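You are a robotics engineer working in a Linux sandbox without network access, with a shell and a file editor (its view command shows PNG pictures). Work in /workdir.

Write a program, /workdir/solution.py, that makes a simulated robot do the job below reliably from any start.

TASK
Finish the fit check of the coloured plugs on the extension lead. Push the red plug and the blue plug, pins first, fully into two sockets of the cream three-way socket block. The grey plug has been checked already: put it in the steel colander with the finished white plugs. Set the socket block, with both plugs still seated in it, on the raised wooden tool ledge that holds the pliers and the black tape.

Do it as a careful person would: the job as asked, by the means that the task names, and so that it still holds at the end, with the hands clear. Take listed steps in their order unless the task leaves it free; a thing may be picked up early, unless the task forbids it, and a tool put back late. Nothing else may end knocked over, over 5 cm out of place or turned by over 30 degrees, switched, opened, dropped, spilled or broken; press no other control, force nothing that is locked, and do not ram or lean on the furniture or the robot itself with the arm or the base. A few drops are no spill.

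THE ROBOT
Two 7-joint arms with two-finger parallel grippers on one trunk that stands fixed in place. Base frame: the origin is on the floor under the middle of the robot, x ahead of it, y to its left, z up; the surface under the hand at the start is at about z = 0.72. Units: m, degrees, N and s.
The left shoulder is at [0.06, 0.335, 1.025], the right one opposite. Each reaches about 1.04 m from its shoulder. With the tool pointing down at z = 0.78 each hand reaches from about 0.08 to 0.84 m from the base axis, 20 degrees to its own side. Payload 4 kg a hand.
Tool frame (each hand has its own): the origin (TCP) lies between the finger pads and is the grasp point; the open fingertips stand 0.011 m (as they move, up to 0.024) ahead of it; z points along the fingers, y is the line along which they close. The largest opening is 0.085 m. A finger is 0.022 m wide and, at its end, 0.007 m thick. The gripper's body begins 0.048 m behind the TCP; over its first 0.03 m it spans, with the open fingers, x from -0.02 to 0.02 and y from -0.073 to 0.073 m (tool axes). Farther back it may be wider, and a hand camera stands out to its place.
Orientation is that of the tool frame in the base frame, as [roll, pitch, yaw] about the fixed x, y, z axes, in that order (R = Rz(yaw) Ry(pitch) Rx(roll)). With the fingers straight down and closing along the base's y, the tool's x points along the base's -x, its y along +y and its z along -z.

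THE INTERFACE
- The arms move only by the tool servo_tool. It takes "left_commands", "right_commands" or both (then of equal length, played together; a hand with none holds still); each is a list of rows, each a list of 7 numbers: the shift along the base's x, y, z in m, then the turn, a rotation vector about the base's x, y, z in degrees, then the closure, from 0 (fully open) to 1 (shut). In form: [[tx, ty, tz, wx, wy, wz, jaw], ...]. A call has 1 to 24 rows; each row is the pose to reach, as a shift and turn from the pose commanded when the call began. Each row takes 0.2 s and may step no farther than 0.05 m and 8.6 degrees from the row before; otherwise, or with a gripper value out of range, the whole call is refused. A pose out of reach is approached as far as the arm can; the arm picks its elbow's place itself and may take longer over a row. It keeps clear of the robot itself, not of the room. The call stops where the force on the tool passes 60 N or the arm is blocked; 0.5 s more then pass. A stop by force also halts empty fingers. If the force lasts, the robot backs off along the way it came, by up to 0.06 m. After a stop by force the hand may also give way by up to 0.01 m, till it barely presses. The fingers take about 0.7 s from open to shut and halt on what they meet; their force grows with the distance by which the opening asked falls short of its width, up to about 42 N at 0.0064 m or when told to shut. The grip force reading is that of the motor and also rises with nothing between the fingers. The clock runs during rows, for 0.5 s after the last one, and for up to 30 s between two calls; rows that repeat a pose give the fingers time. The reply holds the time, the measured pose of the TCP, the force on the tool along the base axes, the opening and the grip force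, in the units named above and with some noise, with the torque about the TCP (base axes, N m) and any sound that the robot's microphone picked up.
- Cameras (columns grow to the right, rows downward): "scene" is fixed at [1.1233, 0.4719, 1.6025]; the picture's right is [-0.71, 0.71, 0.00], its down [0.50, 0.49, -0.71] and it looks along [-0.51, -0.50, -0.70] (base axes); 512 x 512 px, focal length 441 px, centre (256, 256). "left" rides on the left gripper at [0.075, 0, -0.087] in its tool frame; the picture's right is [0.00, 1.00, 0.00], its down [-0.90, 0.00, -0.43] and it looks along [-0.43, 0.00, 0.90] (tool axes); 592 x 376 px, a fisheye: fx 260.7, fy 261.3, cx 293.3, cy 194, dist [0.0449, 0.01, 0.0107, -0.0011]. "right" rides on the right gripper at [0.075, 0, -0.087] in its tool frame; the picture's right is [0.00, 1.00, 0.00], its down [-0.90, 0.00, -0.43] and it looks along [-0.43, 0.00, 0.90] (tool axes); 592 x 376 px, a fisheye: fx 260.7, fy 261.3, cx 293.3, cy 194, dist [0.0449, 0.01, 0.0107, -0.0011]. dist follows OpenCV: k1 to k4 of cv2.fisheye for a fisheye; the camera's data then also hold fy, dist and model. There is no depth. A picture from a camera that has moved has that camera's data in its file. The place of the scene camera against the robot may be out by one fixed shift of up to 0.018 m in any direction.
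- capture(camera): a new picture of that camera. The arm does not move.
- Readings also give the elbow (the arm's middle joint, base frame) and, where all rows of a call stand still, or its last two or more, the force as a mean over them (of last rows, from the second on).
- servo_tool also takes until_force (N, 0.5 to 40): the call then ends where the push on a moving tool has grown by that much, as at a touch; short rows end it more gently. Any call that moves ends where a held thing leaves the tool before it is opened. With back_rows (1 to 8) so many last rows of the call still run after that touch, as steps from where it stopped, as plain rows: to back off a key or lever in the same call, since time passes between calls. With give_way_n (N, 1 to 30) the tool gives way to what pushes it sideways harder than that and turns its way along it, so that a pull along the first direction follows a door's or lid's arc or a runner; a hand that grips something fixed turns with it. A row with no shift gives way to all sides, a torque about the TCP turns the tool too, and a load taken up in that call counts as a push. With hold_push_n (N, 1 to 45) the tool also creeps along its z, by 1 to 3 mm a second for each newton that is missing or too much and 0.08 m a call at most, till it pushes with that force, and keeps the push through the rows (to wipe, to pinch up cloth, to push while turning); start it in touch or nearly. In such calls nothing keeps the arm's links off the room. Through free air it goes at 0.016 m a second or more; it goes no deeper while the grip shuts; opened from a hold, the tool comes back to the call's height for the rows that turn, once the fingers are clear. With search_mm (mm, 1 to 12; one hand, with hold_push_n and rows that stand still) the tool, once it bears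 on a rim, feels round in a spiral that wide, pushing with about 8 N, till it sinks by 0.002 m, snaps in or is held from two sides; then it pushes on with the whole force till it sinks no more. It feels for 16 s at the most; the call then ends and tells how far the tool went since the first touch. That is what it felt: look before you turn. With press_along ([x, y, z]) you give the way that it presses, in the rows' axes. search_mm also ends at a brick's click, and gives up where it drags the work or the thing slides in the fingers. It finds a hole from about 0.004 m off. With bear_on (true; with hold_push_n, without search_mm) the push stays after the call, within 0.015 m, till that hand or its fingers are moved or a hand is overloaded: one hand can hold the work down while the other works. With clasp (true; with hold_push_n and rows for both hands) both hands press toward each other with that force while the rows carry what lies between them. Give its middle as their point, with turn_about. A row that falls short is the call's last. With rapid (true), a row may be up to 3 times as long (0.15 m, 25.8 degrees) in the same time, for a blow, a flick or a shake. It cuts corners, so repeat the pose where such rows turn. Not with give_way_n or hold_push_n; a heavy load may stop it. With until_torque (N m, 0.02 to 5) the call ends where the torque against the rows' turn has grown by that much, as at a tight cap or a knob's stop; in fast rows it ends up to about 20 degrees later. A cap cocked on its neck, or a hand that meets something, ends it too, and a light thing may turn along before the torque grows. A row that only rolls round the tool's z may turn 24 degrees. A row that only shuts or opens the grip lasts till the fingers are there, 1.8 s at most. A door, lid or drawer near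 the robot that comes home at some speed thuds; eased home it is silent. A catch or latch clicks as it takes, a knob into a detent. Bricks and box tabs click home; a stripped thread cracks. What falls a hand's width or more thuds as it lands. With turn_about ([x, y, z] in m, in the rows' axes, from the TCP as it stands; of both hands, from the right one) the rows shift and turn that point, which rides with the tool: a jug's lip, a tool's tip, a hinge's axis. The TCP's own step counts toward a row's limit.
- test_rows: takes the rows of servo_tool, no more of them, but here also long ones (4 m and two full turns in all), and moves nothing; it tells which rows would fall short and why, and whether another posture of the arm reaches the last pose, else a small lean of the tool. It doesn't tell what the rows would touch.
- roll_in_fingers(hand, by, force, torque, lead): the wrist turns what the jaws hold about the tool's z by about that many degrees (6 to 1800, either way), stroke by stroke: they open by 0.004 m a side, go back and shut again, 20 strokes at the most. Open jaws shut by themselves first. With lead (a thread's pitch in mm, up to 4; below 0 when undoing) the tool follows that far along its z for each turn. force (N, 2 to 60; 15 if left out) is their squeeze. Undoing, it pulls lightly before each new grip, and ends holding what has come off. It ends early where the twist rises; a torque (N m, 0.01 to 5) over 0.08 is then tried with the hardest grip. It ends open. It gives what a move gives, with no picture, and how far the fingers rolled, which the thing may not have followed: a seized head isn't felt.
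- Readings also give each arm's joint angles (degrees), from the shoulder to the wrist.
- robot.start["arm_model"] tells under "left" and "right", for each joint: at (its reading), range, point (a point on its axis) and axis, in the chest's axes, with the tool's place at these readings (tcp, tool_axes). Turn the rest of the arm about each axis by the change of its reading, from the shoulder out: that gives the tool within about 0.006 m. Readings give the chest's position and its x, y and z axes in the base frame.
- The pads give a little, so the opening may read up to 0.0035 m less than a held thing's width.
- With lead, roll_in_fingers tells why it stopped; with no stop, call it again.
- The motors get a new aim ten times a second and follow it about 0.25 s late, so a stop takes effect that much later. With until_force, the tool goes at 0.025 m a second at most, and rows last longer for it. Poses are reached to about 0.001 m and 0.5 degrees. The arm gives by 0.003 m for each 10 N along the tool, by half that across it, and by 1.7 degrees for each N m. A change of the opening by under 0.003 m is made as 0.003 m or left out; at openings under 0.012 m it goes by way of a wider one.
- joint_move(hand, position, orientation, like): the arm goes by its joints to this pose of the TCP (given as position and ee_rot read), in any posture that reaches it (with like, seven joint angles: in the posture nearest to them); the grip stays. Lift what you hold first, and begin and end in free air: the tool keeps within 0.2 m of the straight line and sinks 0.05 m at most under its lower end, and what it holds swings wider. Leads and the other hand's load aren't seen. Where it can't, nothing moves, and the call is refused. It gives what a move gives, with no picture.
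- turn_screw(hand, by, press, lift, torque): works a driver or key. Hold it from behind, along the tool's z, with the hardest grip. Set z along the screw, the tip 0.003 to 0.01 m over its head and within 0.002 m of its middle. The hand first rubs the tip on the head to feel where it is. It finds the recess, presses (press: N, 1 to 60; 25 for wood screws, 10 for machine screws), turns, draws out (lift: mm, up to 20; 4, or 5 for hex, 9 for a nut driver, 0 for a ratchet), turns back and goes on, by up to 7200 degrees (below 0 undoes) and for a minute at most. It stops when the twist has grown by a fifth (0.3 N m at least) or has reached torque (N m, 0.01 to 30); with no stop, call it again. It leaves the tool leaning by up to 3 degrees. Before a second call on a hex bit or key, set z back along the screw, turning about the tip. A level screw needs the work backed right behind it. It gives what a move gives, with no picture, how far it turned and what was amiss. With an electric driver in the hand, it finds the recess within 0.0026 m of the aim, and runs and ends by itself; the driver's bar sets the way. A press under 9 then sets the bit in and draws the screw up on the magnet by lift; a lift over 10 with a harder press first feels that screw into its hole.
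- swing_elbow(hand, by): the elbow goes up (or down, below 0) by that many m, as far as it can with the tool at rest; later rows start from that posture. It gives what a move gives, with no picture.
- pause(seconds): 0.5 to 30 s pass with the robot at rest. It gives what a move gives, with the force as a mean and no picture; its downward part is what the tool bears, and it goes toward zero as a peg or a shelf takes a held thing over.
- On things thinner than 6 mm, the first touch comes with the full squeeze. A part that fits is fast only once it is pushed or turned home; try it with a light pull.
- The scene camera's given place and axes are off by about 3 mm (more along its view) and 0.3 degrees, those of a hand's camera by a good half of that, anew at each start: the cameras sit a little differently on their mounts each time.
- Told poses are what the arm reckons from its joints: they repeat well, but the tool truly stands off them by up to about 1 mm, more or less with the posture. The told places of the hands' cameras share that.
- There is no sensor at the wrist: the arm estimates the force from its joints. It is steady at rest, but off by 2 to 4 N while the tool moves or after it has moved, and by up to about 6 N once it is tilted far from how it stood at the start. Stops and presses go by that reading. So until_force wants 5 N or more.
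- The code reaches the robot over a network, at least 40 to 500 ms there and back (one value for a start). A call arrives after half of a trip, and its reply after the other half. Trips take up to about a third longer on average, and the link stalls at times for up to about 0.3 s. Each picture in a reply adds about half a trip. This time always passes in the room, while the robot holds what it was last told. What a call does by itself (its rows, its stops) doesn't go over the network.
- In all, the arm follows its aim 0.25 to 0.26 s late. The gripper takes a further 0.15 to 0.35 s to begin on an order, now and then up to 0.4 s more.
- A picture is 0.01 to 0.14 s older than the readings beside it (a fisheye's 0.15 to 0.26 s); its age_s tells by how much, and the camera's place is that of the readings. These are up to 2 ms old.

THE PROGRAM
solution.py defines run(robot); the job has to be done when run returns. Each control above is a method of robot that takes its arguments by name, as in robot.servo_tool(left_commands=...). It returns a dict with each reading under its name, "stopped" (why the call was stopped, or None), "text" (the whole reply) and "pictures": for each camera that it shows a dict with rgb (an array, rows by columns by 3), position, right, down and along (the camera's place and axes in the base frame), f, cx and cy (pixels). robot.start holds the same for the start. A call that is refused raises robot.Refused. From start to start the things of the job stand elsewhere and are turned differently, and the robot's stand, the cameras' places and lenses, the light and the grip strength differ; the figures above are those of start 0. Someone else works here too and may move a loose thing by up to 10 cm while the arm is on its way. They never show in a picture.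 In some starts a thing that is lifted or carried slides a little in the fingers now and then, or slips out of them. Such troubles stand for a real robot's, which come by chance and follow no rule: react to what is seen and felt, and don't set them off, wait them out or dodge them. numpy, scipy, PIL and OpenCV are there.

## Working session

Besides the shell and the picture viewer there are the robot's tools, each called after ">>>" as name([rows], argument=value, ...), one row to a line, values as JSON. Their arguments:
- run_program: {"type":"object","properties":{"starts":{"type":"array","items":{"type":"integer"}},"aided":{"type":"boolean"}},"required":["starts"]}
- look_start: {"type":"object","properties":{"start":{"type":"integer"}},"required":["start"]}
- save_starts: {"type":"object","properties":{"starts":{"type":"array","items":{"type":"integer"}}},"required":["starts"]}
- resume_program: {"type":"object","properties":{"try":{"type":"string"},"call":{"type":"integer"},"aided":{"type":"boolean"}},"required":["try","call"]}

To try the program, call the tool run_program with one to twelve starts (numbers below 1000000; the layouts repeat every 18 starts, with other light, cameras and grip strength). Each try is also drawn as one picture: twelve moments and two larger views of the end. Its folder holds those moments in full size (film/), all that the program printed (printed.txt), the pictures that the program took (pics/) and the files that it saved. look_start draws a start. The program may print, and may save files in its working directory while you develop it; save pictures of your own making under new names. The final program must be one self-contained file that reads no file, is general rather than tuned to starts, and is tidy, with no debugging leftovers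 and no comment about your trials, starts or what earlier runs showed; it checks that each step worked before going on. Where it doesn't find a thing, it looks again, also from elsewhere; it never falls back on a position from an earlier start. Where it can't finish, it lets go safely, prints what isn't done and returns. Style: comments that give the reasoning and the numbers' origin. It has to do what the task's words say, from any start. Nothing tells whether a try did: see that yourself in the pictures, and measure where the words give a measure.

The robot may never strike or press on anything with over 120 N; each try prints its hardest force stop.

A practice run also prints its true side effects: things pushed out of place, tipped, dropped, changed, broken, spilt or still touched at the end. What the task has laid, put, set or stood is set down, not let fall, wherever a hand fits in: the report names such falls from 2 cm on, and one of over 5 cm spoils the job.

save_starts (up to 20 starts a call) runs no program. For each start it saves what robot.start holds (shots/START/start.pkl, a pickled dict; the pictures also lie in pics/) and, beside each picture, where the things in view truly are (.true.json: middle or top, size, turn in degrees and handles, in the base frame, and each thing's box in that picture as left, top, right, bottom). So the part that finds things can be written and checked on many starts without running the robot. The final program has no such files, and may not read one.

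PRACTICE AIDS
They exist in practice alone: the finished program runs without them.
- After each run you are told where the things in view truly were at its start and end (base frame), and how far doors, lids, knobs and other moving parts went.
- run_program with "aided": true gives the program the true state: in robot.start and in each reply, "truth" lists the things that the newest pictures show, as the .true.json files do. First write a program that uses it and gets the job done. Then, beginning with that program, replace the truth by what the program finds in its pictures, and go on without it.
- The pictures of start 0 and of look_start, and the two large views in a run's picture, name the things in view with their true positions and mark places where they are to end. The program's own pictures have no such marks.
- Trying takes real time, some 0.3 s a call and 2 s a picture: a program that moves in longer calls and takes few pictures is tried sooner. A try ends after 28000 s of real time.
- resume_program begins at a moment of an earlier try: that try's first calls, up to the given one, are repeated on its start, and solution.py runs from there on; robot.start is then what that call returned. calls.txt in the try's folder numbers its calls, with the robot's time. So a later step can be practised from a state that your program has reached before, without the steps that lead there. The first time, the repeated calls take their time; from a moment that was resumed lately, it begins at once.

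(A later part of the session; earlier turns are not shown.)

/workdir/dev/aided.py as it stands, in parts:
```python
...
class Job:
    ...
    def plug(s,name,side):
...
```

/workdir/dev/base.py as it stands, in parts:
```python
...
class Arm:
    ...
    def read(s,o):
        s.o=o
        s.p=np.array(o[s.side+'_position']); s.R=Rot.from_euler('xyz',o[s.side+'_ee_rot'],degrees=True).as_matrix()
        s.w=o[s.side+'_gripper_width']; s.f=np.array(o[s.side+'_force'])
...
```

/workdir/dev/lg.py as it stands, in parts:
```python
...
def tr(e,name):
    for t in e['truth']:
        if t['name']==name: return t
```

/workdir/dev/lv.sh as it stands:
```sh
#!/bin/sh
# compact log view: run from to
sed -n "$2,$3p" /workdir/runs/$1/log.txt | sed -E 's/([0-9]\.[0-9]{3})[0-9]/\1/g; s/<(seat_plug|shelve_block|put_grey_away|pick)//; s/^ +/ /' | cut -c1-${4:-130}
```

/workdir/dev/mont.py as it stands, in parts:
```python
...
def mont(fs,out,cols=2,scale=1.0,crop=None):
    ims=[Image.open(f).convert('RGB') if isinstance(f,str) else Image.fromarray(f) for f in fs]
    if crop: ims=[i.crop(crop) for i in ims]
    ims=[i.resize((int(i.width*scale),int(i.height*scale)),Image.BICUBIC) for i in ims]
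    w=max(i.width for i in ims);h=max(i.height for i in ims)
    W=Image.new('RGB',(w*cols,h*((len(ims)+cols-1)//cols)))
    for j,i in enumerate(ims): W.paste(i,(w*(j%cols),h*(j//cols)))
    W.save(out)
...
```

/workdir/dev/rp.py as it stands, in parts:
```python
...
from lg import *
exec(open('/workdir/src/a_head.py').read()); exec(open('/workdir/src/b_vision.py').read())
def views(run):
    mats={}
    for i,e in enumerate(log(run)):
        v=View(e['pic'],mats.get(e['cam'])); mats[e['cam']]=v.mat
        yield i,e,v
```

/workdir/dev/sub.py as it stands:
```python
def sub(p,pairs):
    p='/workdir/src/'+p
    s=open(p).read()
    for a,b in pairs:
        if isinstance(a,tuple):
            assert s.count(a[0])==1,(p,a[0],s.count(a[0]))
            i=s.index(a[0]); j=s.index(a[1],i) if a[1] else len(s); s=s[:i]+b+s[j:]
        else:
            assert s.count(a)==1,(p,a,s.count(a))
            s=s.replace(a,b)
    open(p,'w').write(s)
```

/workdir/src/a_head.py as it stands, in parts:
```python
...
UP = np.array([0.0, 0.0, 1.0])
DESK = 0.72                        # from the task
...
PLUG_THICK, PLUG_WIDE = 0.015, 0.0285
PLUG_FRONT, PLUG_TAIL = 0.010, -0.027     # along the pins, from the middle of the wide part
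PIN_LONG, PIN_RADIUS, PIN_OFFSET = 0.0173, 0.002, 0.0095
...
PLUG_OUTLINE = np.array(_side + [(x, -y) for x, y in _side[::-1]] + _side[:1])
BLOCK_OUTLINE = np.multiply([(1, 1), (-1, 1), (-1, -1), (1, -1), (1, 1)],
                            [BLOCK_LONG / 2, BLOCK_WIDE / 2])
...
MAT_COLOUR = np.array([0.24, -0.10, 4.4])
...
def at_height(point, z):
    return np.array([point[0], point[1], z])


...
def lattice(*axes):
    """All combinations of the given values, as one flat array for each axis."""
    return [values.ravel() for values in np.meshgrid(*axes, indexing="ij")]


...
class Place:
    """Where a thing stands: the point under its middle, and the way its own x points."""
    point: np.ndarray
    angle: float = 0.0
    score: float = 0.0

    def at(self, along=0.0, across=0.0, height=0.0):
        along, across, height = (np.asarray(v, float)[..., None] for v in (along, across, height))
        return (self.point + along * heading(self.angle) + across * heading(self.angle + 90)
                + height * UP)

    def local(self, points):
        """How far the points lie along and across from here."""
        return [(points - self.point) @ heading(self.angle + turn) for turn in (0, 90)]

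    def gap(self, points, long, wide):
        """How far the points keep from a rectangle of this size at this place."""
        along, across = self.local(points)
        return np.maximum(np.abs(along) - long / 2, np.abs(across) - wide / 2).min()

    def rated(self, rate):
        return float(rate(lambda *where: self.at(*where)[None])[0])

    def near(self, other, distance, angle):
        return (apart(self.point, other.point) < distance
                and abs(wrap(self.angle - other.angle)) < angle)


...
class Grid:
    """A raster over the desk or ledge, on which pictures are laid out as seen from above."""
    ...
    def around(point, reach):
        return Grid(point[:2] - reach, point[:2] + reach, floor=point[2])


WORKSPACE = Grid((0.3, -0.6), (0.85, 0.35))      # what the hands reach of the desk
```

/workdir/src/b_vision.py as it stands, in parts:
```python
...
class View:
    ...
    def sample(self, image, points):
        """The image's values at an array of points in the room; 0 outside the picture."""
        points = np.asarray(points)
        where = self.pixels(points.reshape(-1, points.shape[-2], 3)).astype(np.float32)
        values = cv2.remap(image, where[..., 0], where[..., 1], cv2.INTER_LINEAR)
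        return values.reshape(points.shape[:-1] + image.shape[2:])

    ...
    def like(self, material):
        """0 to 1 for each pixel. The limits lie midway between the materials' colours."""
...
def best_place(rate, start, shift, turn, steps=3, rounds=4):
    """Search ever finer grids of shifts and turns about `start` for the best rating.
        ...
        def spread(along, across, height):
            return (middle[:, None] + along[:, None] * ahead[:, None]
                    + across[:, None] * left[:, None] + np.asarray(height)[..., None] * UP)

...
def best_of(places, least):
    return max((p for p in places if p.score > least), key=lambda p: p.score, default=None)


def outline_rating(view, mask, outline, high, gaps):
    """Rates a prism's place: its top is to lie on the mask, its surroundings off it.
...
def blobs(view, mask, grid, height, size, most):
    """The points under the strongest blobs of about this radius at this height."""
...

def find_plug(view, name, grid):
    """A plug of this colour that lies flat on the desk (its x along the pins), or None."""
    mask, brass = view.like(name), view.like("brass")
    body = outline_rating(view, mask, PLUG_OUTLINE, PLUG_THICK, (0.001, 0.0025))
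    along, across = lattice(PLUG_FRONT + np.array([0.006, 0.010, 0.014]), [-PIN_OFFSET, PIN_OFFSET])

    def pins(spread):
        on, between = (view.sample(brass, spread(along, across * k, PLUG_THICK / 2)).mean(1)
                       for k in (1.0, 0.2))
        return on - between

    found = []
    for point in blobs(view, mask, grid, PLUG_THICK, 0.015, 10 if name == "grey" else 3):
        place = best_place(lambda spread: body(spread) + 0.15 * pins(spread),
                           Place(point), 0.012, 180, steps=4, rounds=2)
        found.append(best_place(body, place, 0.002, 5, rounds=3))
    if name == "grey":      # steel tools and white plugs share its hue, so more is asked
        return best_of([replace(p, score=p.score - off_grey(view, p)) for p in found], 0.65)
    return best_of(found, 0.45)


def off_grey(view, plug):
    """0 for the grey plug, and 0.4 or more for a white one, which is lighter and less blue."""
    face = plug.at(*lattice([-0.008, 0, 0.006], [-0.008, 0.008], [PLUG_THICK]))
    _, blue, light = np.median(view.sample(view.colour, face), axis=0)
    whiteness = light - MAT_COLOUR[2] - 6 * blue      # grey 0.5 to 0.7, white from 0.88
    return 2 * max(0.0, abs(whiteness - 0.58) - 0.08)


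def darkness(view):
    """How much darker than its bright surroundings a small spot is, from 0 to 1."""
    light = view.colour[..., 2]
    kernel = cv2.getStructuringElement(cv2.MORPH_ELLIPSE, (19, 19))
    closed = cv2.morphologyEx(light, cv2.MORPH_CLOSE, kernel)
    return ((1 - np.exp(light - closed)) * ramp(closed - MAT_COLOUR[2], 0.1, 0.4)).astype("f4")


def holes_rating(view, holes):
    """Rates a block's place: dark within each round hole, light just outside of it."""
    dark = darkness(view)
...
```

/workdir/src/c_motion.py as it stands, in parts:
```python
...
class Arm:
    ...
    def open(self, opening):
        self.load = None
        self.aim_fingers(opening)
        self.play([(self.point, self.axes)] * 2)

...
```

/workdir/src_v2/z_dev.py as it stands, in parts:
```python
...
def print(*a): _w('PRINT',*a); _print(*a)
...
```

```bash
cd /workdir && grep -n "INJECT" runs/020*/log.txt | cut -c1-100; n=$(grep -n "PRINT trying to set the socket" runs/020_start25/log.txt | cut -d: -f1); dev/lv.sh 020_start25 $((n-12)) $((n+14)) 260; echo; n=$(grep -n "INJECT" runs/020_start24/log.txt | cut -d: -f1); dev/lv.sh 020_start24 $n $((n+42)) 200
```

```text
runs/020_start1/log.txt:166:PRINT INJECT carry_block 2 left 0.0367
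runs/020_start22/log.txt:37:PRINT INJECT hand_over 3 left 0.0283
runs/020_start24/log.txt:46:PRINT INJECT travel<close_in<enter_socket 2 right 0.0148
runs/020_start25/log.txt:99:PRINT INJECT enter_socket<insert 3 right 0.0151
runs/020_start3/log.txt:37:PRINT INJECT hand_over 2 left 0.0285
runs/020_start32/log.txt:129:PRINT INJECT put_grey_away 2 right 0.0283
runs/020_start35/log.txt:165:PRINT INJECT carry_block 1 left 0.0373
 = find_plug green Place([ 0.535 -0.394] -178.8 s0.91)
146 286.3 R park<shelve_block [0.420, -0.48, 1.000] w 0.04 f 2.4 [-23, 14, -1, 99, 0, 67, 22]
147 290.0 L travel<close_in<uncover [0.539, -0.132, 0.869] w 0.055 f -0.9 
148 291.1 L travel<close_in<uncover [0.539, -0.132, 0.806] w 0.055 f 0.7 
149 PIC 26 left close_in<uncover
 = find_block Place([ 0.534 -0.135] -45.4 s1.81)
 = lead_on_top block []
150 295.1 L grip<shelve_block [0.534, -0.135, 0.770] w 0.055 f -1.0 
151 297.0 L lower<grip [0.534, -0.135, 0.744] w 0.054 f 0.2 
152 299.4 L shut<grip [0.534, -0.135, 0.744] w 0.036 f 0.1 
153 300.3 L rise<carry_block [0.533, -0.136, 0.773] w 0.037 f -2.6 
154 301.2 L carry_block [0.533, -0.129, 0.776] w 0.0 f 0.8 [48, 63, 10, 52, -10, 65, 8] stopped in row 1 (left hand): the held thing left the tool
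PRINT trying to set the socket block on the ledge: a held thing slipped out near the left hand
155 303.7 L park<recover [0.533, -0.13, 0.938] w 0.0 f -0.4 
156 311.6 L park<recover [0.450, 0.420, 0.999] w 0.0 f 0.7 [-15, 15, -2, 98, 1, 67, 147]
157 314.3 L travel<look_from<see_ledge [0.543, 0.329, 1.001] w 0.0 f 0.1 
158 PIC 27 left look_from<see_ledge
 T red plug [0.553, -0.158, 0.751] -135.0 0
 T three-way [0.533, -0.138, 0.73] 45.0 0
 T blue plug [0.513, -0.118, 0.751] -135.0 0
 = find_block None
 = free_lane Place([0.509 0.330] -1.2 s0.72)
159 318.2 L park<survey [0.449, 0.420, 1.000] w 0.0 f 0.1 [-14, 15, -1, 98, 0, 67, 148]
160 321.3 R travel<look_from<survey [0.560, -0.200, 0.999] w 0.04 f 1.6 
161 PIC 28 right look_from<survey
 = find_block Place([ 0.535 -0.136 ] -45.8 s1.67)
 = find_plug green Place([ 0.534 -0.396] -178.1 s0.91)

PRINT INJECT travel<close_in<enter_socket 2 right 0.014
33 63.6 R travel<close_in<enter_socket [0.591, -0.178, 0.870] w 0.0 f -0.7 
 T red plug [0.642, -0.14, 0.734] -154.0 91
34 64.7 R travel<close_in<enter_socket [0.591, -0.178, 0.830] w 0.0 f 0.5 
PRINT trying to seat the red and blue plugs: a held thing slipped out near the right hand
35 66.0 R park<recover [0.591, -0.178, 0.941] w 0.0 f 0.0 
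36 68.6 R park<recover [0.420, -0.480, 1.000] w 0.0 f -0.3 [-21, 14, 2, 99, -1, 67, 24]
37 70.8 R travel<look_from<survey [0.559, -0.199, 0.999] w 0.0 f 0.0 
38 PIC 5 right look_from<survey
 = find_block Place([ 0.605 -0.202] -60.8 s1.46)
 = find_plug red Place([ 0.639 -0.135] 39.4 s0.55)
 = find_plug blue Place([ 0.552 -0.074] -179.4 s0.88)
 = find_plug grey Place([ 0.601  -0.297] -180.0 s0.92)
 = find_plug green Place([ 0.581 -0.444] -179.4 s0.91)
39 75.5 R travel<close_in<uncover [0.606, -0.202, 0.870] w 0.085 f -0.1 
40 76.5 R travel<close_in<uncover [0.605, -0.202, 0.820] w 0.085 f 0.3 
41 PIC 6 right close_in<uncover
 = find_block Place([ 0.605 -0.203] -60.8 s1.72)
 = lead_on_top block []
 = free_spot [ 0.612 -0.033  0.72 ]
42 80.0 R travel<close_in<uncover [0.605, -0.202, 0.869] w 0.039 f -0.5 
43 81.0 R travel<close_in<uncover [0.638, -0.135, 0.869] w 0.039 f -0.1 
44 82.1 R travel<close_in<uncover [0.638, -0.135, 0.808] w 0.039 f -0.8 
45 PIC 7 right close_in<uncover
 = find_plug red Place([ 0.638  -0.146] 13.1 s0.56)
46 83.8 R travel<close_in<uncover [0.637, -0.146, 0.807] w 0.039 f 0.6 
47 PIC 8 right close_in<uncover
 = find_plug red Place([ 0.639 -0.145] 14.4 s0.55)
 = lead_on_top red n192 -0.157..0.735
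48 85.3 R lift_lead<uncover [0.641, -0.153, 0.807] w 0.017 f -0.2 
49 86.1 R lift_lead<uncover [0.641, -0.153, 0.779] w 0.017 f 0.9 
50 87.9 R lower<lift_lead<uncover [0.642, -0.152, 0.772] w 0.017 f 0.3  TOUCH
51 88.7 R rise<lift_lead<uncover [0.641, -0.154, 0.773] w 0.017 f 0.1 
52 90.4 R shut<lift_lead<uncover [0.641, -0.154, 0.773] w 0.0 f 0.2 
53 92.0 R open<lift_lead<uncover [0.641, -0.154, 0.773] w 0.017 f 0.2 
54 92.8 R rise<lift_lead<uncover [0.641, -0.153, 0.803] w 0.017 f -0.8 
55 94.1 R travel<close_in<uncover [0.638, -0.147, 0.808] w 0.039 f -0.5 
56 PIC 9 right close_in<uncover
 = find_plug red Place([ 0.635 -0.137] 36.9 s0.54)
57 95.6 R travel<close_in<uncover [0.634, -0.138, 0.808] w 0.039 f -0.4 
58 PIC 10 right close_in<uncover
 = find_plug red Place([ 0.639  -0.147] 13.1 s0.55)
59 97.1 R travel<close_in<uncover [0.638, -0.147, 0.808] w 0.039 f 0.7 
```

```bash
cd /workdir && python3 - <<'E'
exec(open('/workdir/dev/sub.py').read())
sub('a_head.py',[("    score: float = 0.0\n","    score: float = 0.0\n    on_edge: bool = False       # a plug may come to rest so after a fall\n")])
sub('b_vision.py',[
(('def find_plug(view','def darkness'),'''def find_plug(view, name, grid):
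    """A plug of this colour on the desk (its x along the pins), or None."""
    mask, brass = view.like(name), view.like("brass")
    flat = outline_rating(view, mask, PLUG_OUTLINE, PLUG_THICK, (0.001, 0.0025))
    edgewise = outline_rating(view, mask, EDGE_OUTLINE, PLUG_WIDE, (0.001, 0.0025))
    along, across = lattice(PLUG_FRONT + np.array([0.006, 0.010, 0.014]), [-PIN_OFFSET, PIN_OFFSET])

    def with_pins(spread):
        on, between = (view.sample(brass, spread(along, across * k, PLUG_THICK / 2)).mean(1)
                       for k in (1.0, 0.2))
        return flat(spread) + 0.15 * (on - between)

    def fit(rough, fine, seed):
        place = best_place(rough, Place(seed), 0.012, 180, steps=4, rounds=2)
        place = best_place(fine, place, 0.002, 5, rounds=3)
        place.on_edge = fine is edgewise
        if name == "grey":
            place.score -= off_grey(view, place)
        return place

    # Steel tools and white plugs share the grey one's hue, so more is tried and asked for it.
    most, least = (10, 0.65) if name == "grey" else (3, 0.45)
    seeds = blobs(view, mask, grid, PLUG_THICK, 0.015, most)
    found = [fit(with_pins, flat, seed) for seed in seeds]
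    if not best_of(found, 0.7):
        found.append(best_of([fit(edgewise, edgewise, seed) for seed in seeds], 0.7) or Place(UP))
    return best_of(found, least)


def off_grey(view, plug):
    """0 for the grey plug, and 0.4 or more for a white one, which is lighter and less blue."""
    across, high = (0.003, PLUG_WIDE) if plug.on_edge else (0.008, PLUG_THICK)
    face = plug.at(*lattice([-0.008, 0, 0.006], [-across, across], [high]))
    _, blue, light = np.median(view.sample(view.colour, face), axis=0)
    whiteness = light - MAT_COLOUR[2] - 6 * blue      # grey 0.5 to 0.7, white from 0.88
    return 2 * max(0.0, abs(whiteness - 0.58) - 0.08)


'''),
])
sub('b_vision.py',[('''        found.append(best_of([fit(edgewise, edgewise, seed) for seed in seeds], 0.7) or Place(UP))
''','''        found += [place for place in (fit(edgewise, edgewise, seed) for seed in seeds)
                  if place.score > 0.7]
''')])
sub('a_head.py',[("BLOCK_OUTLINE = np.multiply(","EDGE_OUTLINE = PLUG_OUTLINE * [1, PLUG_THICK / PLUG_WIDE]\nBLOCK_OUTLINE = np.multiply(")])
E
cat > dev/t8.py <<'E'
exec(open('/workdir/dev/rp.py').read())
from mont import mont
ims=[]
for i,e,v in views('020_start24'):
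    if i<5 or i>14: continue
    t=tr(e,'red plug'); p=find_plug(v,'red',WORKSPACE if 'survey' in e['tag'] else Grid.around(at_height(t['centre'],DESK),0.14))
    print(i,e['tag'][:20],t['centre'],t['yaw'],np.round(p.point[:2],4),round(p.angle),round(p.score,2),p.on_edge)
    if i in(5,7): ims.append(e['pic']['rgb'][:260,130:460])
mont(ims,'/tmp/m.png',2,1.5)
E
python3 dev/t8.py
```

```text
5 look_from<survey<sea [0.642, -0.14, 0.734] -154.0 [ 0.641  -0.1402] 29 0.72 True
6 close_in<uncover<sea [0.642, -0.14, 0.734] -154.0 [ 0.6281 -0.1488] -166 0.73 True
7 close_in<uncover<pic [0.642, -0.14, 0.734] -154.0 [ 0.6276 -0.1447] -156 0.79 True
8 close_in<uncover<pic [0.642, -0.14, 0.734] -154.0 [ 0.6308 -0.1473] -162 0.77 True
9 close_in<uncover<pic [0.642, -0.14, 0.734] -154.0 [ 0.6439 -0.1392] 32 0.76 True
10 close_in<uncover<pic [0.642, -0.14, 0.734] -154.0 [ 0.6282 -0.1455] -159 0.79 True
11 close_in<uncover<pic [0.642, -0.14, 0.734] -154.0 [ 0.6308 -0.1468] -162 0.77 True
12 close_in<uncover<pic [0.642, -0.14, 0.734] -154.0 [ 0.6278 -0.1444] -143 0.78 True
13 look_from<survey<sea [0.642, -0.14, 0.734] -154.0 [ 0.6439 -0.1439] 15 0.57 False
14 close_in<uncover<sea [0.642, -0.14, 0.734] -154.0 [ 0.6417 -0.1402] 28 0.83 True
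```

View /tmp/m.png

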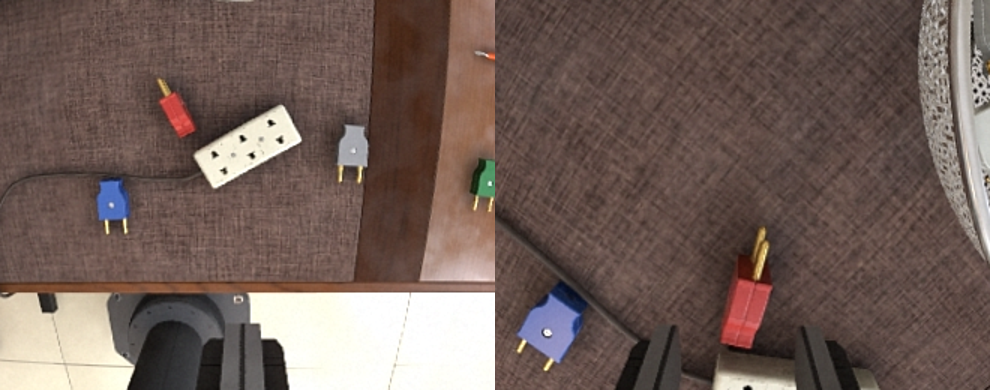

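```bash
cd /workdir && ls && cat build.sh && cat src/a_head.py && cat src/b_vision.py
```

```text
build.sh
dev
layouts.txt
pics
runs
shots
solution.py
src
src_v0
src_v1
src_v2
start0
#!/bin/sh
cd /workdir
if [ "$1" = final ]; then cat src/a_head.py src/b_vision.py src/c_motion.py src/d_job.py > solution.py
else cat src/a_head.py src/b_vision.py src/c_motion.py src/d_job.py src/z_dev.py $2 > solution.py; fi
python3 -c "import ast;ast.parse(open('solution.py').read())" && wc -l solution.py
"""Fit check of two plugs on an extension lead.

The plugs lie flat but have to go in pins down, and the desk is too far out for
one hand to turn them so. The left hand therefore lifts a plug by its sides and
passes it to the right one, which takes it from the tail and pushes it straight
down. The right hand then lays the grey plug in the colander, and the left one
sets the block on the ledge.

Everything is found with the hand cameras, heights are confirmed by touch, and
each thing is looked at again just before it is gripped, as it may have been
moved. Lengths are in m, angles in degrees, forces in N, all in the base frame.
"""
from collections import Counter
from contextlib import contextmanager, suppress
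from dataclasses import dataclass, replace
from functools import partial

import cv2
import numpy as np
from scipy.spatial.transform import Rotation

UP = np.array([0.0, 0.0, 1.0])
DESK = 0.72                        # from the task

# Sizes of the things, measured in close-ups from the hand cameras and in the grip.
PLUG_THICK, PLUG_WIDE = 0.015, 0.0285
PLUG_FRONT, PLUG_TAIL = 0.010, -0.027     # along the pins, from the middle of the wide part
PIN_LONG, PIN_RADIUS, PIN_OFFSET = 0.0173, 0.002, 0.0095
BLOCK_LONG, BLOCK_WIDE, BLOCK_HIGH = 0.089, 0.037, 0.021
SOCKET_PITCH = 0.028               # each socket's two holes lie across the block
SEATED_HIGH = BLOCK_HIGH + PLUG_FRONT - PLUG_TAIL
LEAD_THICK = 0.005
COLANDER_RADIUS, COLANDER_HIGH = 0.106, 0.085
LEDGE_WIDE, LEDGE_HIGH = 0.228, 0.085

# The outer sockets leave room for the fingers. The block's x points to its lead; the red
# plug catches in the socket at that end and the blue one at the other, else they sit loose.
SOCKETS = {"red": SOCKET_PITCH, "blue": -SOCKET_PITCH}

# Outlines seen from above, anticlockwise, in each thing's own axes. Of the ledge only
# the front part is used, and its place is the middle of its front edge.
_side = [(PLUG_FRONT, 0.014), (-0.0105, 0.0137), (-0.018, 0.009), (PLUG_TAIL, 0.0095)]
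_ring = np.radians(np.arange(0, 360, 10))
PLUG_OUTLINE = np.array(_side + [(x, -y) for x, y in _side[::-1]] + _side[:1])
EDGE_OUTLINE = PLUG_OUTLINE * [1, PLUG_THICK / PLUG_WIDE]
BLOCK_OUTLINE = np.multiply([(1, 1), (-1, 1), (-1, -1), (1, -1), (1, 1)],
                            [BLOCK_LONG / 2, BLOCK_WIDE / 2])
LEDGE_FRONT = np.multiply([(1, 1), (0, 1), (0, -1), (1, -1)], [0.11, LEDGE_WIDE / 2])
COLANDER_OUTLINE = COLANDER_RADIUS * np.c_[np.cos(_ring), np.sin(_ring)]
HOLES = np.array([(i * SOCKET_PITCH, j * PIN_OFFSET) for i in (-1, 0, 1) for j in (-1, 1)])
SCREWS = np.array([(-SOCKET_PITCH / 2, 0.0), (SOCKET_PITCH / 2, 0.0)])

# Colours are (log R/G, log B/G, mean log brightness), which the exposure only shifts.
# The desk mat serves as the grey card: pictures are shifted till it has this colour.
MAT_COLOUR = np.array([0.24, -0.10, 4.4])


class Trouble(Exception):
    """A step did not work out; the message says what was seen or felt."""


class OutOfReach(Trouble):
    """An arm fell short of a pose."""


# --------------------------------------------------------------------------- geometry

def heading(angle):
    """Level unit vector(s) at this angle from the base's x."""
    a = np.radians(angle)
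    return np.stack([np.cos(a), np.sin(a), np.zeros_like(a)], -1)


def bearing(vector):
    return float(np.degrees(np.arctan2(vector[1], vector[0])))


def apart(a, b):
    """The level distance between points."""
    return np.linalg.norm((np.asarray(a) - b)[..., :2], axis=-1)


def at_height(point, z):
    return np.array([point[0], point[1], z])


def wrap(angle, near=0.0, period=360.0):
    """The equivalent of an angle that lies closest to `near`."""
    return (angle - near + period / 2) % period - period / 2 + near


def ramp(value, low, high):
    return np.clip((value - low) / (high - low), 0, 1)


def lattice(*axes):
    """All combinations of the given values, as one flat array for each axis."""
    return [values.ravel() for values in np.meshgrid(*axes, indexing="ij")]


@dataclass
class Place:
    """Where a thing stands: the point under its middle, and the way its own x points."""
    point: np.ndarray
    angle: float = 0.0
    score: float = 0.0
    on_edge: bool = False       # a plug may come to rest so after a fall

    def at(self, along=0.0, across=0.0, height=0.0):
        along, across, height = (np.asarray(v, float)[..., None] for v in (along, across, height))
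        return (self.point + along * heading(self.angle) + across * heading(self.angle + 90)
                + height * UP)

    def local(self, points):
        """How far the points lie along and across from here."""
        return [(points - self.point) @ heading(self.angle + turn) for turn in (0, 90)]

    def gap(self, points, long, wide):
        """How far the points keep from a rectangle of this size at this place."""
        along, across = self.local(points)
        return np.maximum(np.abs(along) - long / 2, np.abs(across) - wide / 2).min()

    def rated(self, rate):
        return float(rate(lambda *where: self.at(*where)[None])[0])

    def near(self, other, distance, angle):
        return (apart(self.point, other.point) < distance
                and abs(wrap(self.angle - other.angle)) < angle)


@dataclass
class Grid:
    """A raster over the desk or ledge, on which pictures are laid out as seen from above."""
    low: tuple
    high: tuple
    cell: float = 0.003
    floor: float = DESK

    def points(self, height=0.0):
        xs, ys = (np.arange(a, b, self.cell) for a, b in zip(self.low, self.high))
        return np.stack(np.broadcast_arrays(xs[:, None], ys[None, :], self.floor + height), -1)

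    @staticmethod
    def around(point, reach):
        return Grid(point[:2] - reach, point[:2] + reach, floor=point[2])


WORKSPACE = Grid((0.3, -0.6), (0.85, 0.35))      # what the hands reach of the desk

# --------------------------------------------------------------------------- seeing

class View:
    """One hand camera picture, and how much each of its pixels looks like each material."""

    def __init__(self, picture, mat=None):
        """`mat` is the colour that the mat had in this camera's last picture, if any."""
        self.origin = np.float32(picture["position"])
        self.axes = np.float32([picture[k] for k in ("right", "down", "along")])
        self.focal = np.float32([picture["f"], picture["fy"]])
        self.centre = np.float32([picture["cx"], picture["cy"]])
        self.dist = np.float32([*picture["dist"][::-1], 1.0])
        # The offset of 6 grey levels keeps grain in dark parts from passing as colour.
        logs = np.log(cv2.GaussianBlur(picture["rgb"].astype(np.float32), (0, 0), 0.6) + 6)
        self.colour = np.dstack([logs[..., 0] - logs[..., 1], logs[..., 2] - logs[..., 1],
                                 logs.mean(2)])
        # The hand's own fingers come into the picture about 25 rows under its centre.
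        self.clear = np.ones(logs.shape[:2], np.float32)
        self.clear[int(self.centre[1]) + 25:] = 0
        # A camera's colour cast is steady; only its exposure follows what it sees.
        if mat is None:
            self.mat = self.mat_colour(MAT_COLOUR, (0.16, 0.10, 0.06))
        else:
            self.mat = np.append(mat[:2], self.mat_colour(mat, (0.05,))[2])
        self.colour += np.float32(MAT_COLOUR - self.mat)

    def pixels(self, points):
        """OpenCV's fisheye model."""
        seen = (np.float32(points) - self.origin) @ self.axes.T
        radius = np.hypot(seen[..., 0], seen[..., 1]) + 1e-9
        angle = np.arctan2(radius, seen[..., 2])
        spread = angle * np.polyval(self.dist, angle ** 2)
        return self.centre + self.focal * seen[..., :2] * (spread / radius)[..., None]

    def sample(self, image, points):
        """The image's values at an array of points in the room; 0 outside the picture."""
        points = np.asarray(points)
        where = self.pixels(points.reshape(-1, points.shape[-2], 3)).astype(np.float32)
        values = cv2.remap(image, where[..., 0], where[..., 1], cv2.INTER_LINEAR)
        return values.reshape(points.shape[:-1] + image.shape[2:])

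    def mat_colour(self, expected, spreads):
        """The commonest colour on the desk among those near the mat's expected one."""
        points = Grid((0.4, -0.4), (0.8, 0.2), 0.004).points()
        blurred = cv2.GaussianBlur(self.colour, (0, 0), 1.5)
        colours = self.sample(blurred, points)[self.sample(self.clear, points) > 0.99]
        found = expected
        for spread in spreads:
            near = colours[(np.linalg.norm(colours[:, :2] - found[:2], axis=1) < spread)
                           & (np.abs(colours[:, 2] - found[2]) < 0.65)]
            if len(near) < 500:
                return expected
            found = np.median(near, axis=0)
        return found

    def like(self, material):
        """0 to 1 for each pixel. The limits lie midway between the materials' colours."""
        red, blue, light = np.moveaxis(self.colour, 2, 0)
        light = light - MAT_COLOUR[2]

        def near(r, b, low, high):
            return 1 - ramp(np.hypot(red - r, blue - b), low, high)

        if material == "red":           # wood and the orange tester are short of blue too
            share = ramp(red + 0.8 * np.minimum(blue, 0), 0.4, 0.7)
        elif material == "blue":
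            share = ramp(blue - red, 0.1, 0.45) * ramp(blue, 0.0, 0.2)
        elif material == "green":
            share = ramp(-red, 0.05, 0.25) * ramp(-red - blue, 0.1, 0.3)
        elif material == "grey":
            share = near(0.02, 0.02, 0.11, 0.2) * ramp(light, 0.15, 0.4)
        elif material == "cream":
            share = near(0.06, -0.12, 0.2, 0.3) * ramp(light, 0.25, 0.55)
        elif material == "steel":
            share = near(0.06, -0.08, 0.14, 0.24) * ramp(light, 0.0, 0.3)
        elif material == "brass":
            share = ramp(-blue, 0.2, 0.45) * (1 - ramp(red, 0.35, 0.5))
        elif material == "lead":        # told only from the things that it may lie on
            share = near(0.15, -0.07, 0.2, 0.35) * (1 - ramp(light, 0.1, 0.35))
        elif material == "wood":        # the ledge's, which is yellower than the desk's
            share = ramp(-blue, 0.25, 0.45) * ramp(-blue - red, -0.05, 0.1)
        else:
            share = near(*MAT_COLOUR[:2], 0.08, 0.16) * (1 - ramp(np.abs(light), 0.35, 0.6))
        return share.astype(np.float32)


def best_place(rate, start, shift, turn, steps=3, rounds=4):
    """Search ever finer grids of shifts and turns about `start` for the best rating.

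    rate(spread) gives a rating for each candidate, where spread(along, across, height)
    turns points in the thing's axes into an array of candidates by points by 3.
    """
    best = start
    for _ in range(rounds):
        shifts = np.linspace(-shift, shift, 2 * steps + 1)
        turns = np.linspace(-turn, turn, 2 * max(2, int(turn / 10)) + 1) if turn else [0.0]
        dx, dy, angle = lattice(shifts, shifts, turns)
        angle = angle + best.angle
        middle = best.point + np.c_[dx, dy, 0 * dx]
        ahead, left = heading(angle), heading(angle + 90)

        def spread(along, across, height):
            return (middle[:, None] + along[:, None] * ahead[:, None]
                    + across[:, None] * left[:, None] + np.asarray(height)[..., None] * UP)

        ratings = rate(spread)
        i = int(np.argmax(ratings))
        best = Place(middle[i], float(wrap(angle[i])), float(ratings[i]))
        shift, turn = 1.2 * shift / steps, min(turn / 2, 10)
    return best


def scan(view, rate):
    """The best of all places, 8 mm apart, within 0.3 m of the point under the camera."""
    return best_place(rate, Place(at_height(view.origin, DESK)), 0.3, 0, steps=38, rounds=1)


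def best_of(places, least):
    return max((p for p in places if p.score > least), key=lambda p: p.score, default=None)


def outline_rating(view, mask, outline, high, gaps):
    """Rates a prism's place: its top is to lie on the mask, its surroundings off it.

    Side faces may be lit or shaded, so they count for neither: beyond an edge that
    faces the camera, the surroundings are taken at the prism's foot.
    """
    points, normals = [], []
    for a, b in zip(outline, outline[1:]):
        length = np.linalg.norm(b - a)
        count = max(1, round(length / (2 * gaps[1])))
        points += [a + (b - a) * (k + 0.5) / count for k in range(count)]
        normals += [np.array([b[1] - a[1], a[0] - b[0]]) / length] * count
    points, normals = np.array(points), np.array(normals)
    inner = np.vstack([points - gap * normals for gap in gaps])
    outer = np.vstack([points + gap * normals for gap in gaps])

    def rate(spread):
        top, around = spread(*inner.T, high), spread(*outer.T, high)
        facing = np.sum((around - top) * (view.origin - around), -1) > 0
        around[..., 2] -= high * facing
        return view.sample(mask, top).mean(1) - view.sample(mask, around).mean(1)

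    return rate


def blobs(view, mask, grid, height, size, most):
    """The points under the strongest blobs of about this radius at this height."""
    points = grid.points(height)
    plan = view.sample(mask, points)
    # Wide patches, such as the floor and glare, are taken out lest their corners count.
    wide = np.ones((int(3 * size / grid.cell) | 1,) * 2, np.uint8)
    plan = cv2.morphologyEx(plan, cv2.MORPH_TOPHAT, wide)
    strength = (cv2.GaussianBlur(plan, (0, 0), 0.6 * size / grid.cell)
                - cv2.GaussianBlur(plan, (0, 0), 1.6 * size / grid.cell))
    found = []
    while len(found) < most and strength.max() > 0.12:
        peak = points[np.unravel_index(np.argmax(strength), strength.shape)]
        found.append(peak - height * UP)
        strength[apart(points, peak) < 2 * size] = 0
    return found


def find_plug(view, name, grid):
    """A plug of this colour on the desk (its x along the pins), or None."""
    mask, brass = view.like(name), view.like("brass")
    flat = outline_rating(view, mask, PLUG_OUTLINE, PLUG_THICK, (0.001, 0.0025))
    edgewise = outline_rating(view, mask, EDGE_OUTLINE, PLUG_WIDE, (0.001, 0.0025))
    along, across = lattice(PLUG_FRONT + np.array([0.006, 0.010, 0.014]), [-PIN_OFFSET, PIN_OFFSET])

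    def with_pins(spread):
        on, between = (view.sample(brass, spread(along, across * k, PLUG_THICK / 2)).mean(1)
                       for k in (1.0, 0.2))
        return flat(spread) + 0.15 * (on - between)

    def fit(rough, fine, seed):
        place = best_place(rough, Place(seed), 0.012, 180, steps=4, rounds=2)
        place = best_place(fine, place, 0.002, 5, rounds=3)
        place.on_edge = fine is edgewise
        if name == "grey":
            place.score -= off_grey(view, place)
        return place

    # Steel tools and white plugs share the grey one's hue, so more is tried and asked for it.
    most, least = (10, 0.65) if name == "grey" else (3, 0.45)
    seeds = blobs(view, mask, grid, PLUG_THICK, 0.015, most)
    found = [fit(with_pins, flat, seed) for seed in seeds]
    if not best_of(found, 0.7):
        found += [place for place in (fit(edgewise, edgewise, seed) for seed in seeds)
                  if place.score > 0.7]
    return best_of(found, least)


def off_grey(view, plug):
    """0 for the grey plug, and 0.4 or more for a white one, which is lighter and less blue."""
    across, high = (0.003, PLUG_WIDE) if plug.on_edge else (0.008, PLUG_THICK)
    face = plug.at(*lattice([-0.008, 0, 0.006], [-across, across], [high]))
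    _, blue, light = np.median(view.sample(view.colour, face), axis=0)
    whiteness = light - MAT_COLOUR[2] - 6 * blue      # grey 0.5 to 0.7, white from 0.88
    return 2 * max(0.0, abs(whiteness - 0.58) - 0.08)


def darkness(view):
    """How much darker than its bright surroundings a small spot is, from 0 to 1."""
    light = view.colour[..., 2]
    kernel = cv2.getStructuringElement(cv2.MORPH_ELLIPSE, (19, 19))
    closed = cv2.morphologyEx(light, cv2.MORPH_CLOSE, kernel)
    return ((1 - np.exp(light - closed)) * ramp(closed - MAT_COLOUR[2], 0.1, 0.4)).astype("f4")


def holes_rating(view, holes):
    """Rates a block's place: dark within each round hole, light just outside of it."""
    dark = darkness(view)
    ring = heading(np.arange(0, 360, 45.0))[:, :2]
    inner = np.vstack([hole + 0.0016 * ring for hole in holes])
    # A flat slot joins each hole on its inner side, so only the outer half is ringed.
    arc = heading(np.arange(-10, 191, 25.0))[:, :2]
    outer = np.vstack([hole + 0.0032 * arc * [1, np.sign(hole[1])] for hole in holes])
    return lambda spread: (view.sample(dark, spread(*inner.T, BLOCK_HIGH)).mean(1)
                           - view.sample(dark, spread(*outer.T, BLOCK_HIGH)).mean(1))


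def standing_rating(view, name):
    """Rates a block's place by the colour seen where this plug stands if it is seated."""
    mask = view.like(name)
    inside = lattice(SOCKETS[name] + np.array([-0.005, 0.005]), [-0.007, 0.007],
                     np.linspace(BLOCK_HIGH + 0.004, SEATED_HIGH - 0.003, 4))
    return lambda spread: view.sample(mask, spread(*inside)).mean(1)


def find_block(view, grid, seated):
    """The socket block with these plugs in it, or None. Empty, it may be either way round."""
    mask = view.like("cream")
    for name in seated:     # a seated plug hides the block and its surroundings alike
        mask = np.maximum(mask, 0.6 * view.like(name))
    body = outline_rating(view, mask, BLOCK_OUTLINE, BLOCK_HIGH, (0.002, 0.004))
    taken = [SOCKETS[name] for name in seated]
    holes = holes_rating(view, HOLES[~np.isin(HOLES[:, 0], taken)])
    plugs = [standing_rating(view, name) for name in seated]

    def shape(spread):
        return body(spread) + 0.3 * sum(rate(spread) for rate in plugs)

    seeds = blobs(view, mask, grid, BLOCK_HIGH, 0.022, 8)
    for name in seated:
        seeds += blobs(view, view.like(name), grid, SEATED_HIGH - 0.015, 0.012, 1)
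    rough = [best_place(shape, Place(seed), 0.03, 180 if seated else 90, steps=5, rounds=2)
             for seed in seeds]
    return best_of([best_place(lambda spread: shape(spread) + holes(spread), place, 0.005, 6, 4)
                    for place in rough if place.score > 0.4], 0.95)


def lead_on_top(view, name, place, seated):
    """The points where the lead lies on a plug, or on the block clear of its seated plugs."""
    spots = np.transpose(lattice(np.arange(-42, 43) * 0.001, np.arange(-16, 17) * 0.001))
    along, across = spots.T
    if name == "block":
        high, marks = BLOCK_HIGH, [(HOLES, 0.0055), (SCREWS, 0.004)]
        plain = np.all([np.abs(along - SOCKETS[plug]) > 0.04 for plug in seated], axis=0)
    else:
        high, marks = PLUG_THICK, [(np.zeros((1, 2)), 0.0045)]       # a screw in its middle
        plain = (np.abs(along + 0.008) < 0.015) & (np.abs(across) < 0.006 + 0.005 * (along > -0.008))
    for centres, radius in marks:
        plain = plain & (apart(spots[:, None], centres).min(1) > radius)
    points = place.at(along, across, high)
    covered = points[plain & (view.sample(view.like("lead"), points) > 0.6)]
    return covered if len(covered) >= 15 else covered[:0]


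def came_along(before, after, block, lift):
    """Whether the block rose by `lift` between two views, rather than staying."""
    points = block.at(*lattice(np.arange(-0.05, 0.05, 0.001), np.arange(-0.025, 0.025, 0.001),
                               [BLOCK_HIGH]))
    points = points[before.sample(before.clear, points) > 0.99]
    was = before.sample(before.like("cream"), points)
    stayed, rose = (np.abs(after.sample(after.like("cream"), points + z * UP) - was).mean()
                    for z in (0, lift))
    return rose < stayed


def lead_mark(view, block, end):
    """How dark the middle of this end face (+1 or -1) is against the rest of it."""
    across, heights = np.linspace(-0.013, 0.013, 27), np.linspace(0.005, 0.011, 4)
    face = block.at(end * BLOCK_LONG / 2, across[:, None], heights[None, :])
    profile = view.sample(view.colour[..., 2], face).mean(1)
    return np.percentile(profile, 80) - profile[np.abs(across) < 0.007].min()


def pin_to_hole(view, block, name, hand):
    """The level shift that takes a plug, standing on the block beside its socket, over it.

    The camera sees the nearer pin and the nearer holes side by side in one plane, so
    its own errors cancel. `hand` is the place of the TCP, its x toward the camera.
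    """
    row = np.sign(heading(hand.angle) @ heading(block.angle + 90)) * PIN_OFFSET
    holes = holes_rating(view, np.array([(SOCKETS[name], row), (0.0, row)]))
    block = best_place(holes, block, 0.005, 0, steps=10, rounds=3)

    # Only the pin is yellow; its edge is sharper in brightness. Its tip is a half sphere.
    edge = PIN_RADIUS * np.vstack([heading(np.linspace(-90, 90, 7))[:, :2], [(-1, 1), (-1, -1)]])

    def rate(spread):
        inside, outside = (view.sample(view.colour, spread(*(k * edge.T), PIN_RADIUS))
                           for k in (0.55, 1.45))
        step = outside - inside
        return (step[..., 1] + 0.5 * np.minimum(step[..., 2], 0.3)).mean(1)

    expected = Place(at_height(hand.at(PIN_OFFSET), DESK + BLOCK_HIGH), hand.angle)
    pin = best_place(rate, expected, 0.005, 0, steps=10, rounds=3)
    if block.score < 0.2 or pin.score < 0.15:
        return None
    return block.at(SOCKETS[name], row, BLOCK_HIGH) - pin.point


def find_colander(view):
    """The middle of the colander, or None. Its sharp rim tells it from glare on the desk."""
    steel, light = cv2.GaussianBlur(view.like("steel"), (0, 0), 1.5), view.colour[..., 2].copy()

    def rate(spread):
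        def rings(image, *radii):
            points = np.vstack([COLANDER_OUTLINE * radius for radius in radii])
            return view.sample(image, spread(*points.T, COLANDER_HIGH))

        rim = np.clip(rings(light, 0.98) - rings(light, 1.05), -0.5, 0.5)
        return rings(steel, 0.97, 0.85, 0.6).mean(1) - rings(steel, 1.06, 1.15).mean(1) + rim.mean(1)

    return best_of([best_place(rate, scan(view, rate), 0.01, 0)], 0.72)


def find_ledge(view):
    """The top of the raised wooden ledge (its x away from the robot), or None."""
    # Closing fills in the dark lines of the grain, which are up to 8 pixels wide.
    wood = cv2.morphologyEx(view.like("wood"), cv2.MORPH_CLOSE, np.ones((11, 11), np.uint8))
    wood = cv2.GaussianBlur(wood * view.clear, (0, 0), 1.5)
    top = outline_rating(view, wood, LEDGE_FRONT, LEDGE_HIGH, (0.003, 0.008, 0.02, 0.03))
    foot = best_place(top, scan(view, top), 0.01, 4)
    return best_of([replace(foot, point=foot.at(height=LEDGE_HIGH))], 0.55)


def free_lane(view, ledge):
    """The middle of the widest bare strip across the ledge."""
    along = np.arange(0.025, 0.25, 0.002)       # the first 25 mm are its rounded edge
    across = np.arange(-LEDGE_WIDE / 2 + 0.015, BLOCK_LONG / 2 + 0.01, 0.002)
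    points = ledge.at(along[:, None], across[None, :])
    # Tools are grey or black; the dark lines of the grain are still short of blue.
    timber = np.float32(view.colour[..., 2] > 3) * ramp(-view.colour[..., 1], 0.25, 0.4)
    taken = cv2.GaussianBlur(view.sample(timber * view.clear, points), (0, 0), 1.0).min(1) < 0.4
    taken[[0, -1]] = True
    room = np.abs(along[:, None] - along[taken]).min(1)
    if room.max() < BLOCK_WIDE / 2 + 0.008:
        raise Trouble("cannot see a free place on the ledge")
    return replace(ledge, point=ledge.at(along[np.argmax(room)]))


def room_on_mat(view):
    """For each point of the workspace, the radius of the bare mat round it."""
    bare = view.sample(view.like("mat") * view.clear, WORKSPACE.points())
    bare = cv2.GaussianBlur(bare, (0, 0), 2.0) > 0.45      # blurred so that the lead passes
    return WORKSPACE.cell * cv2.distanceTransform(bare.astype(np.uint8), cv2.DIST_L2, 5)
```

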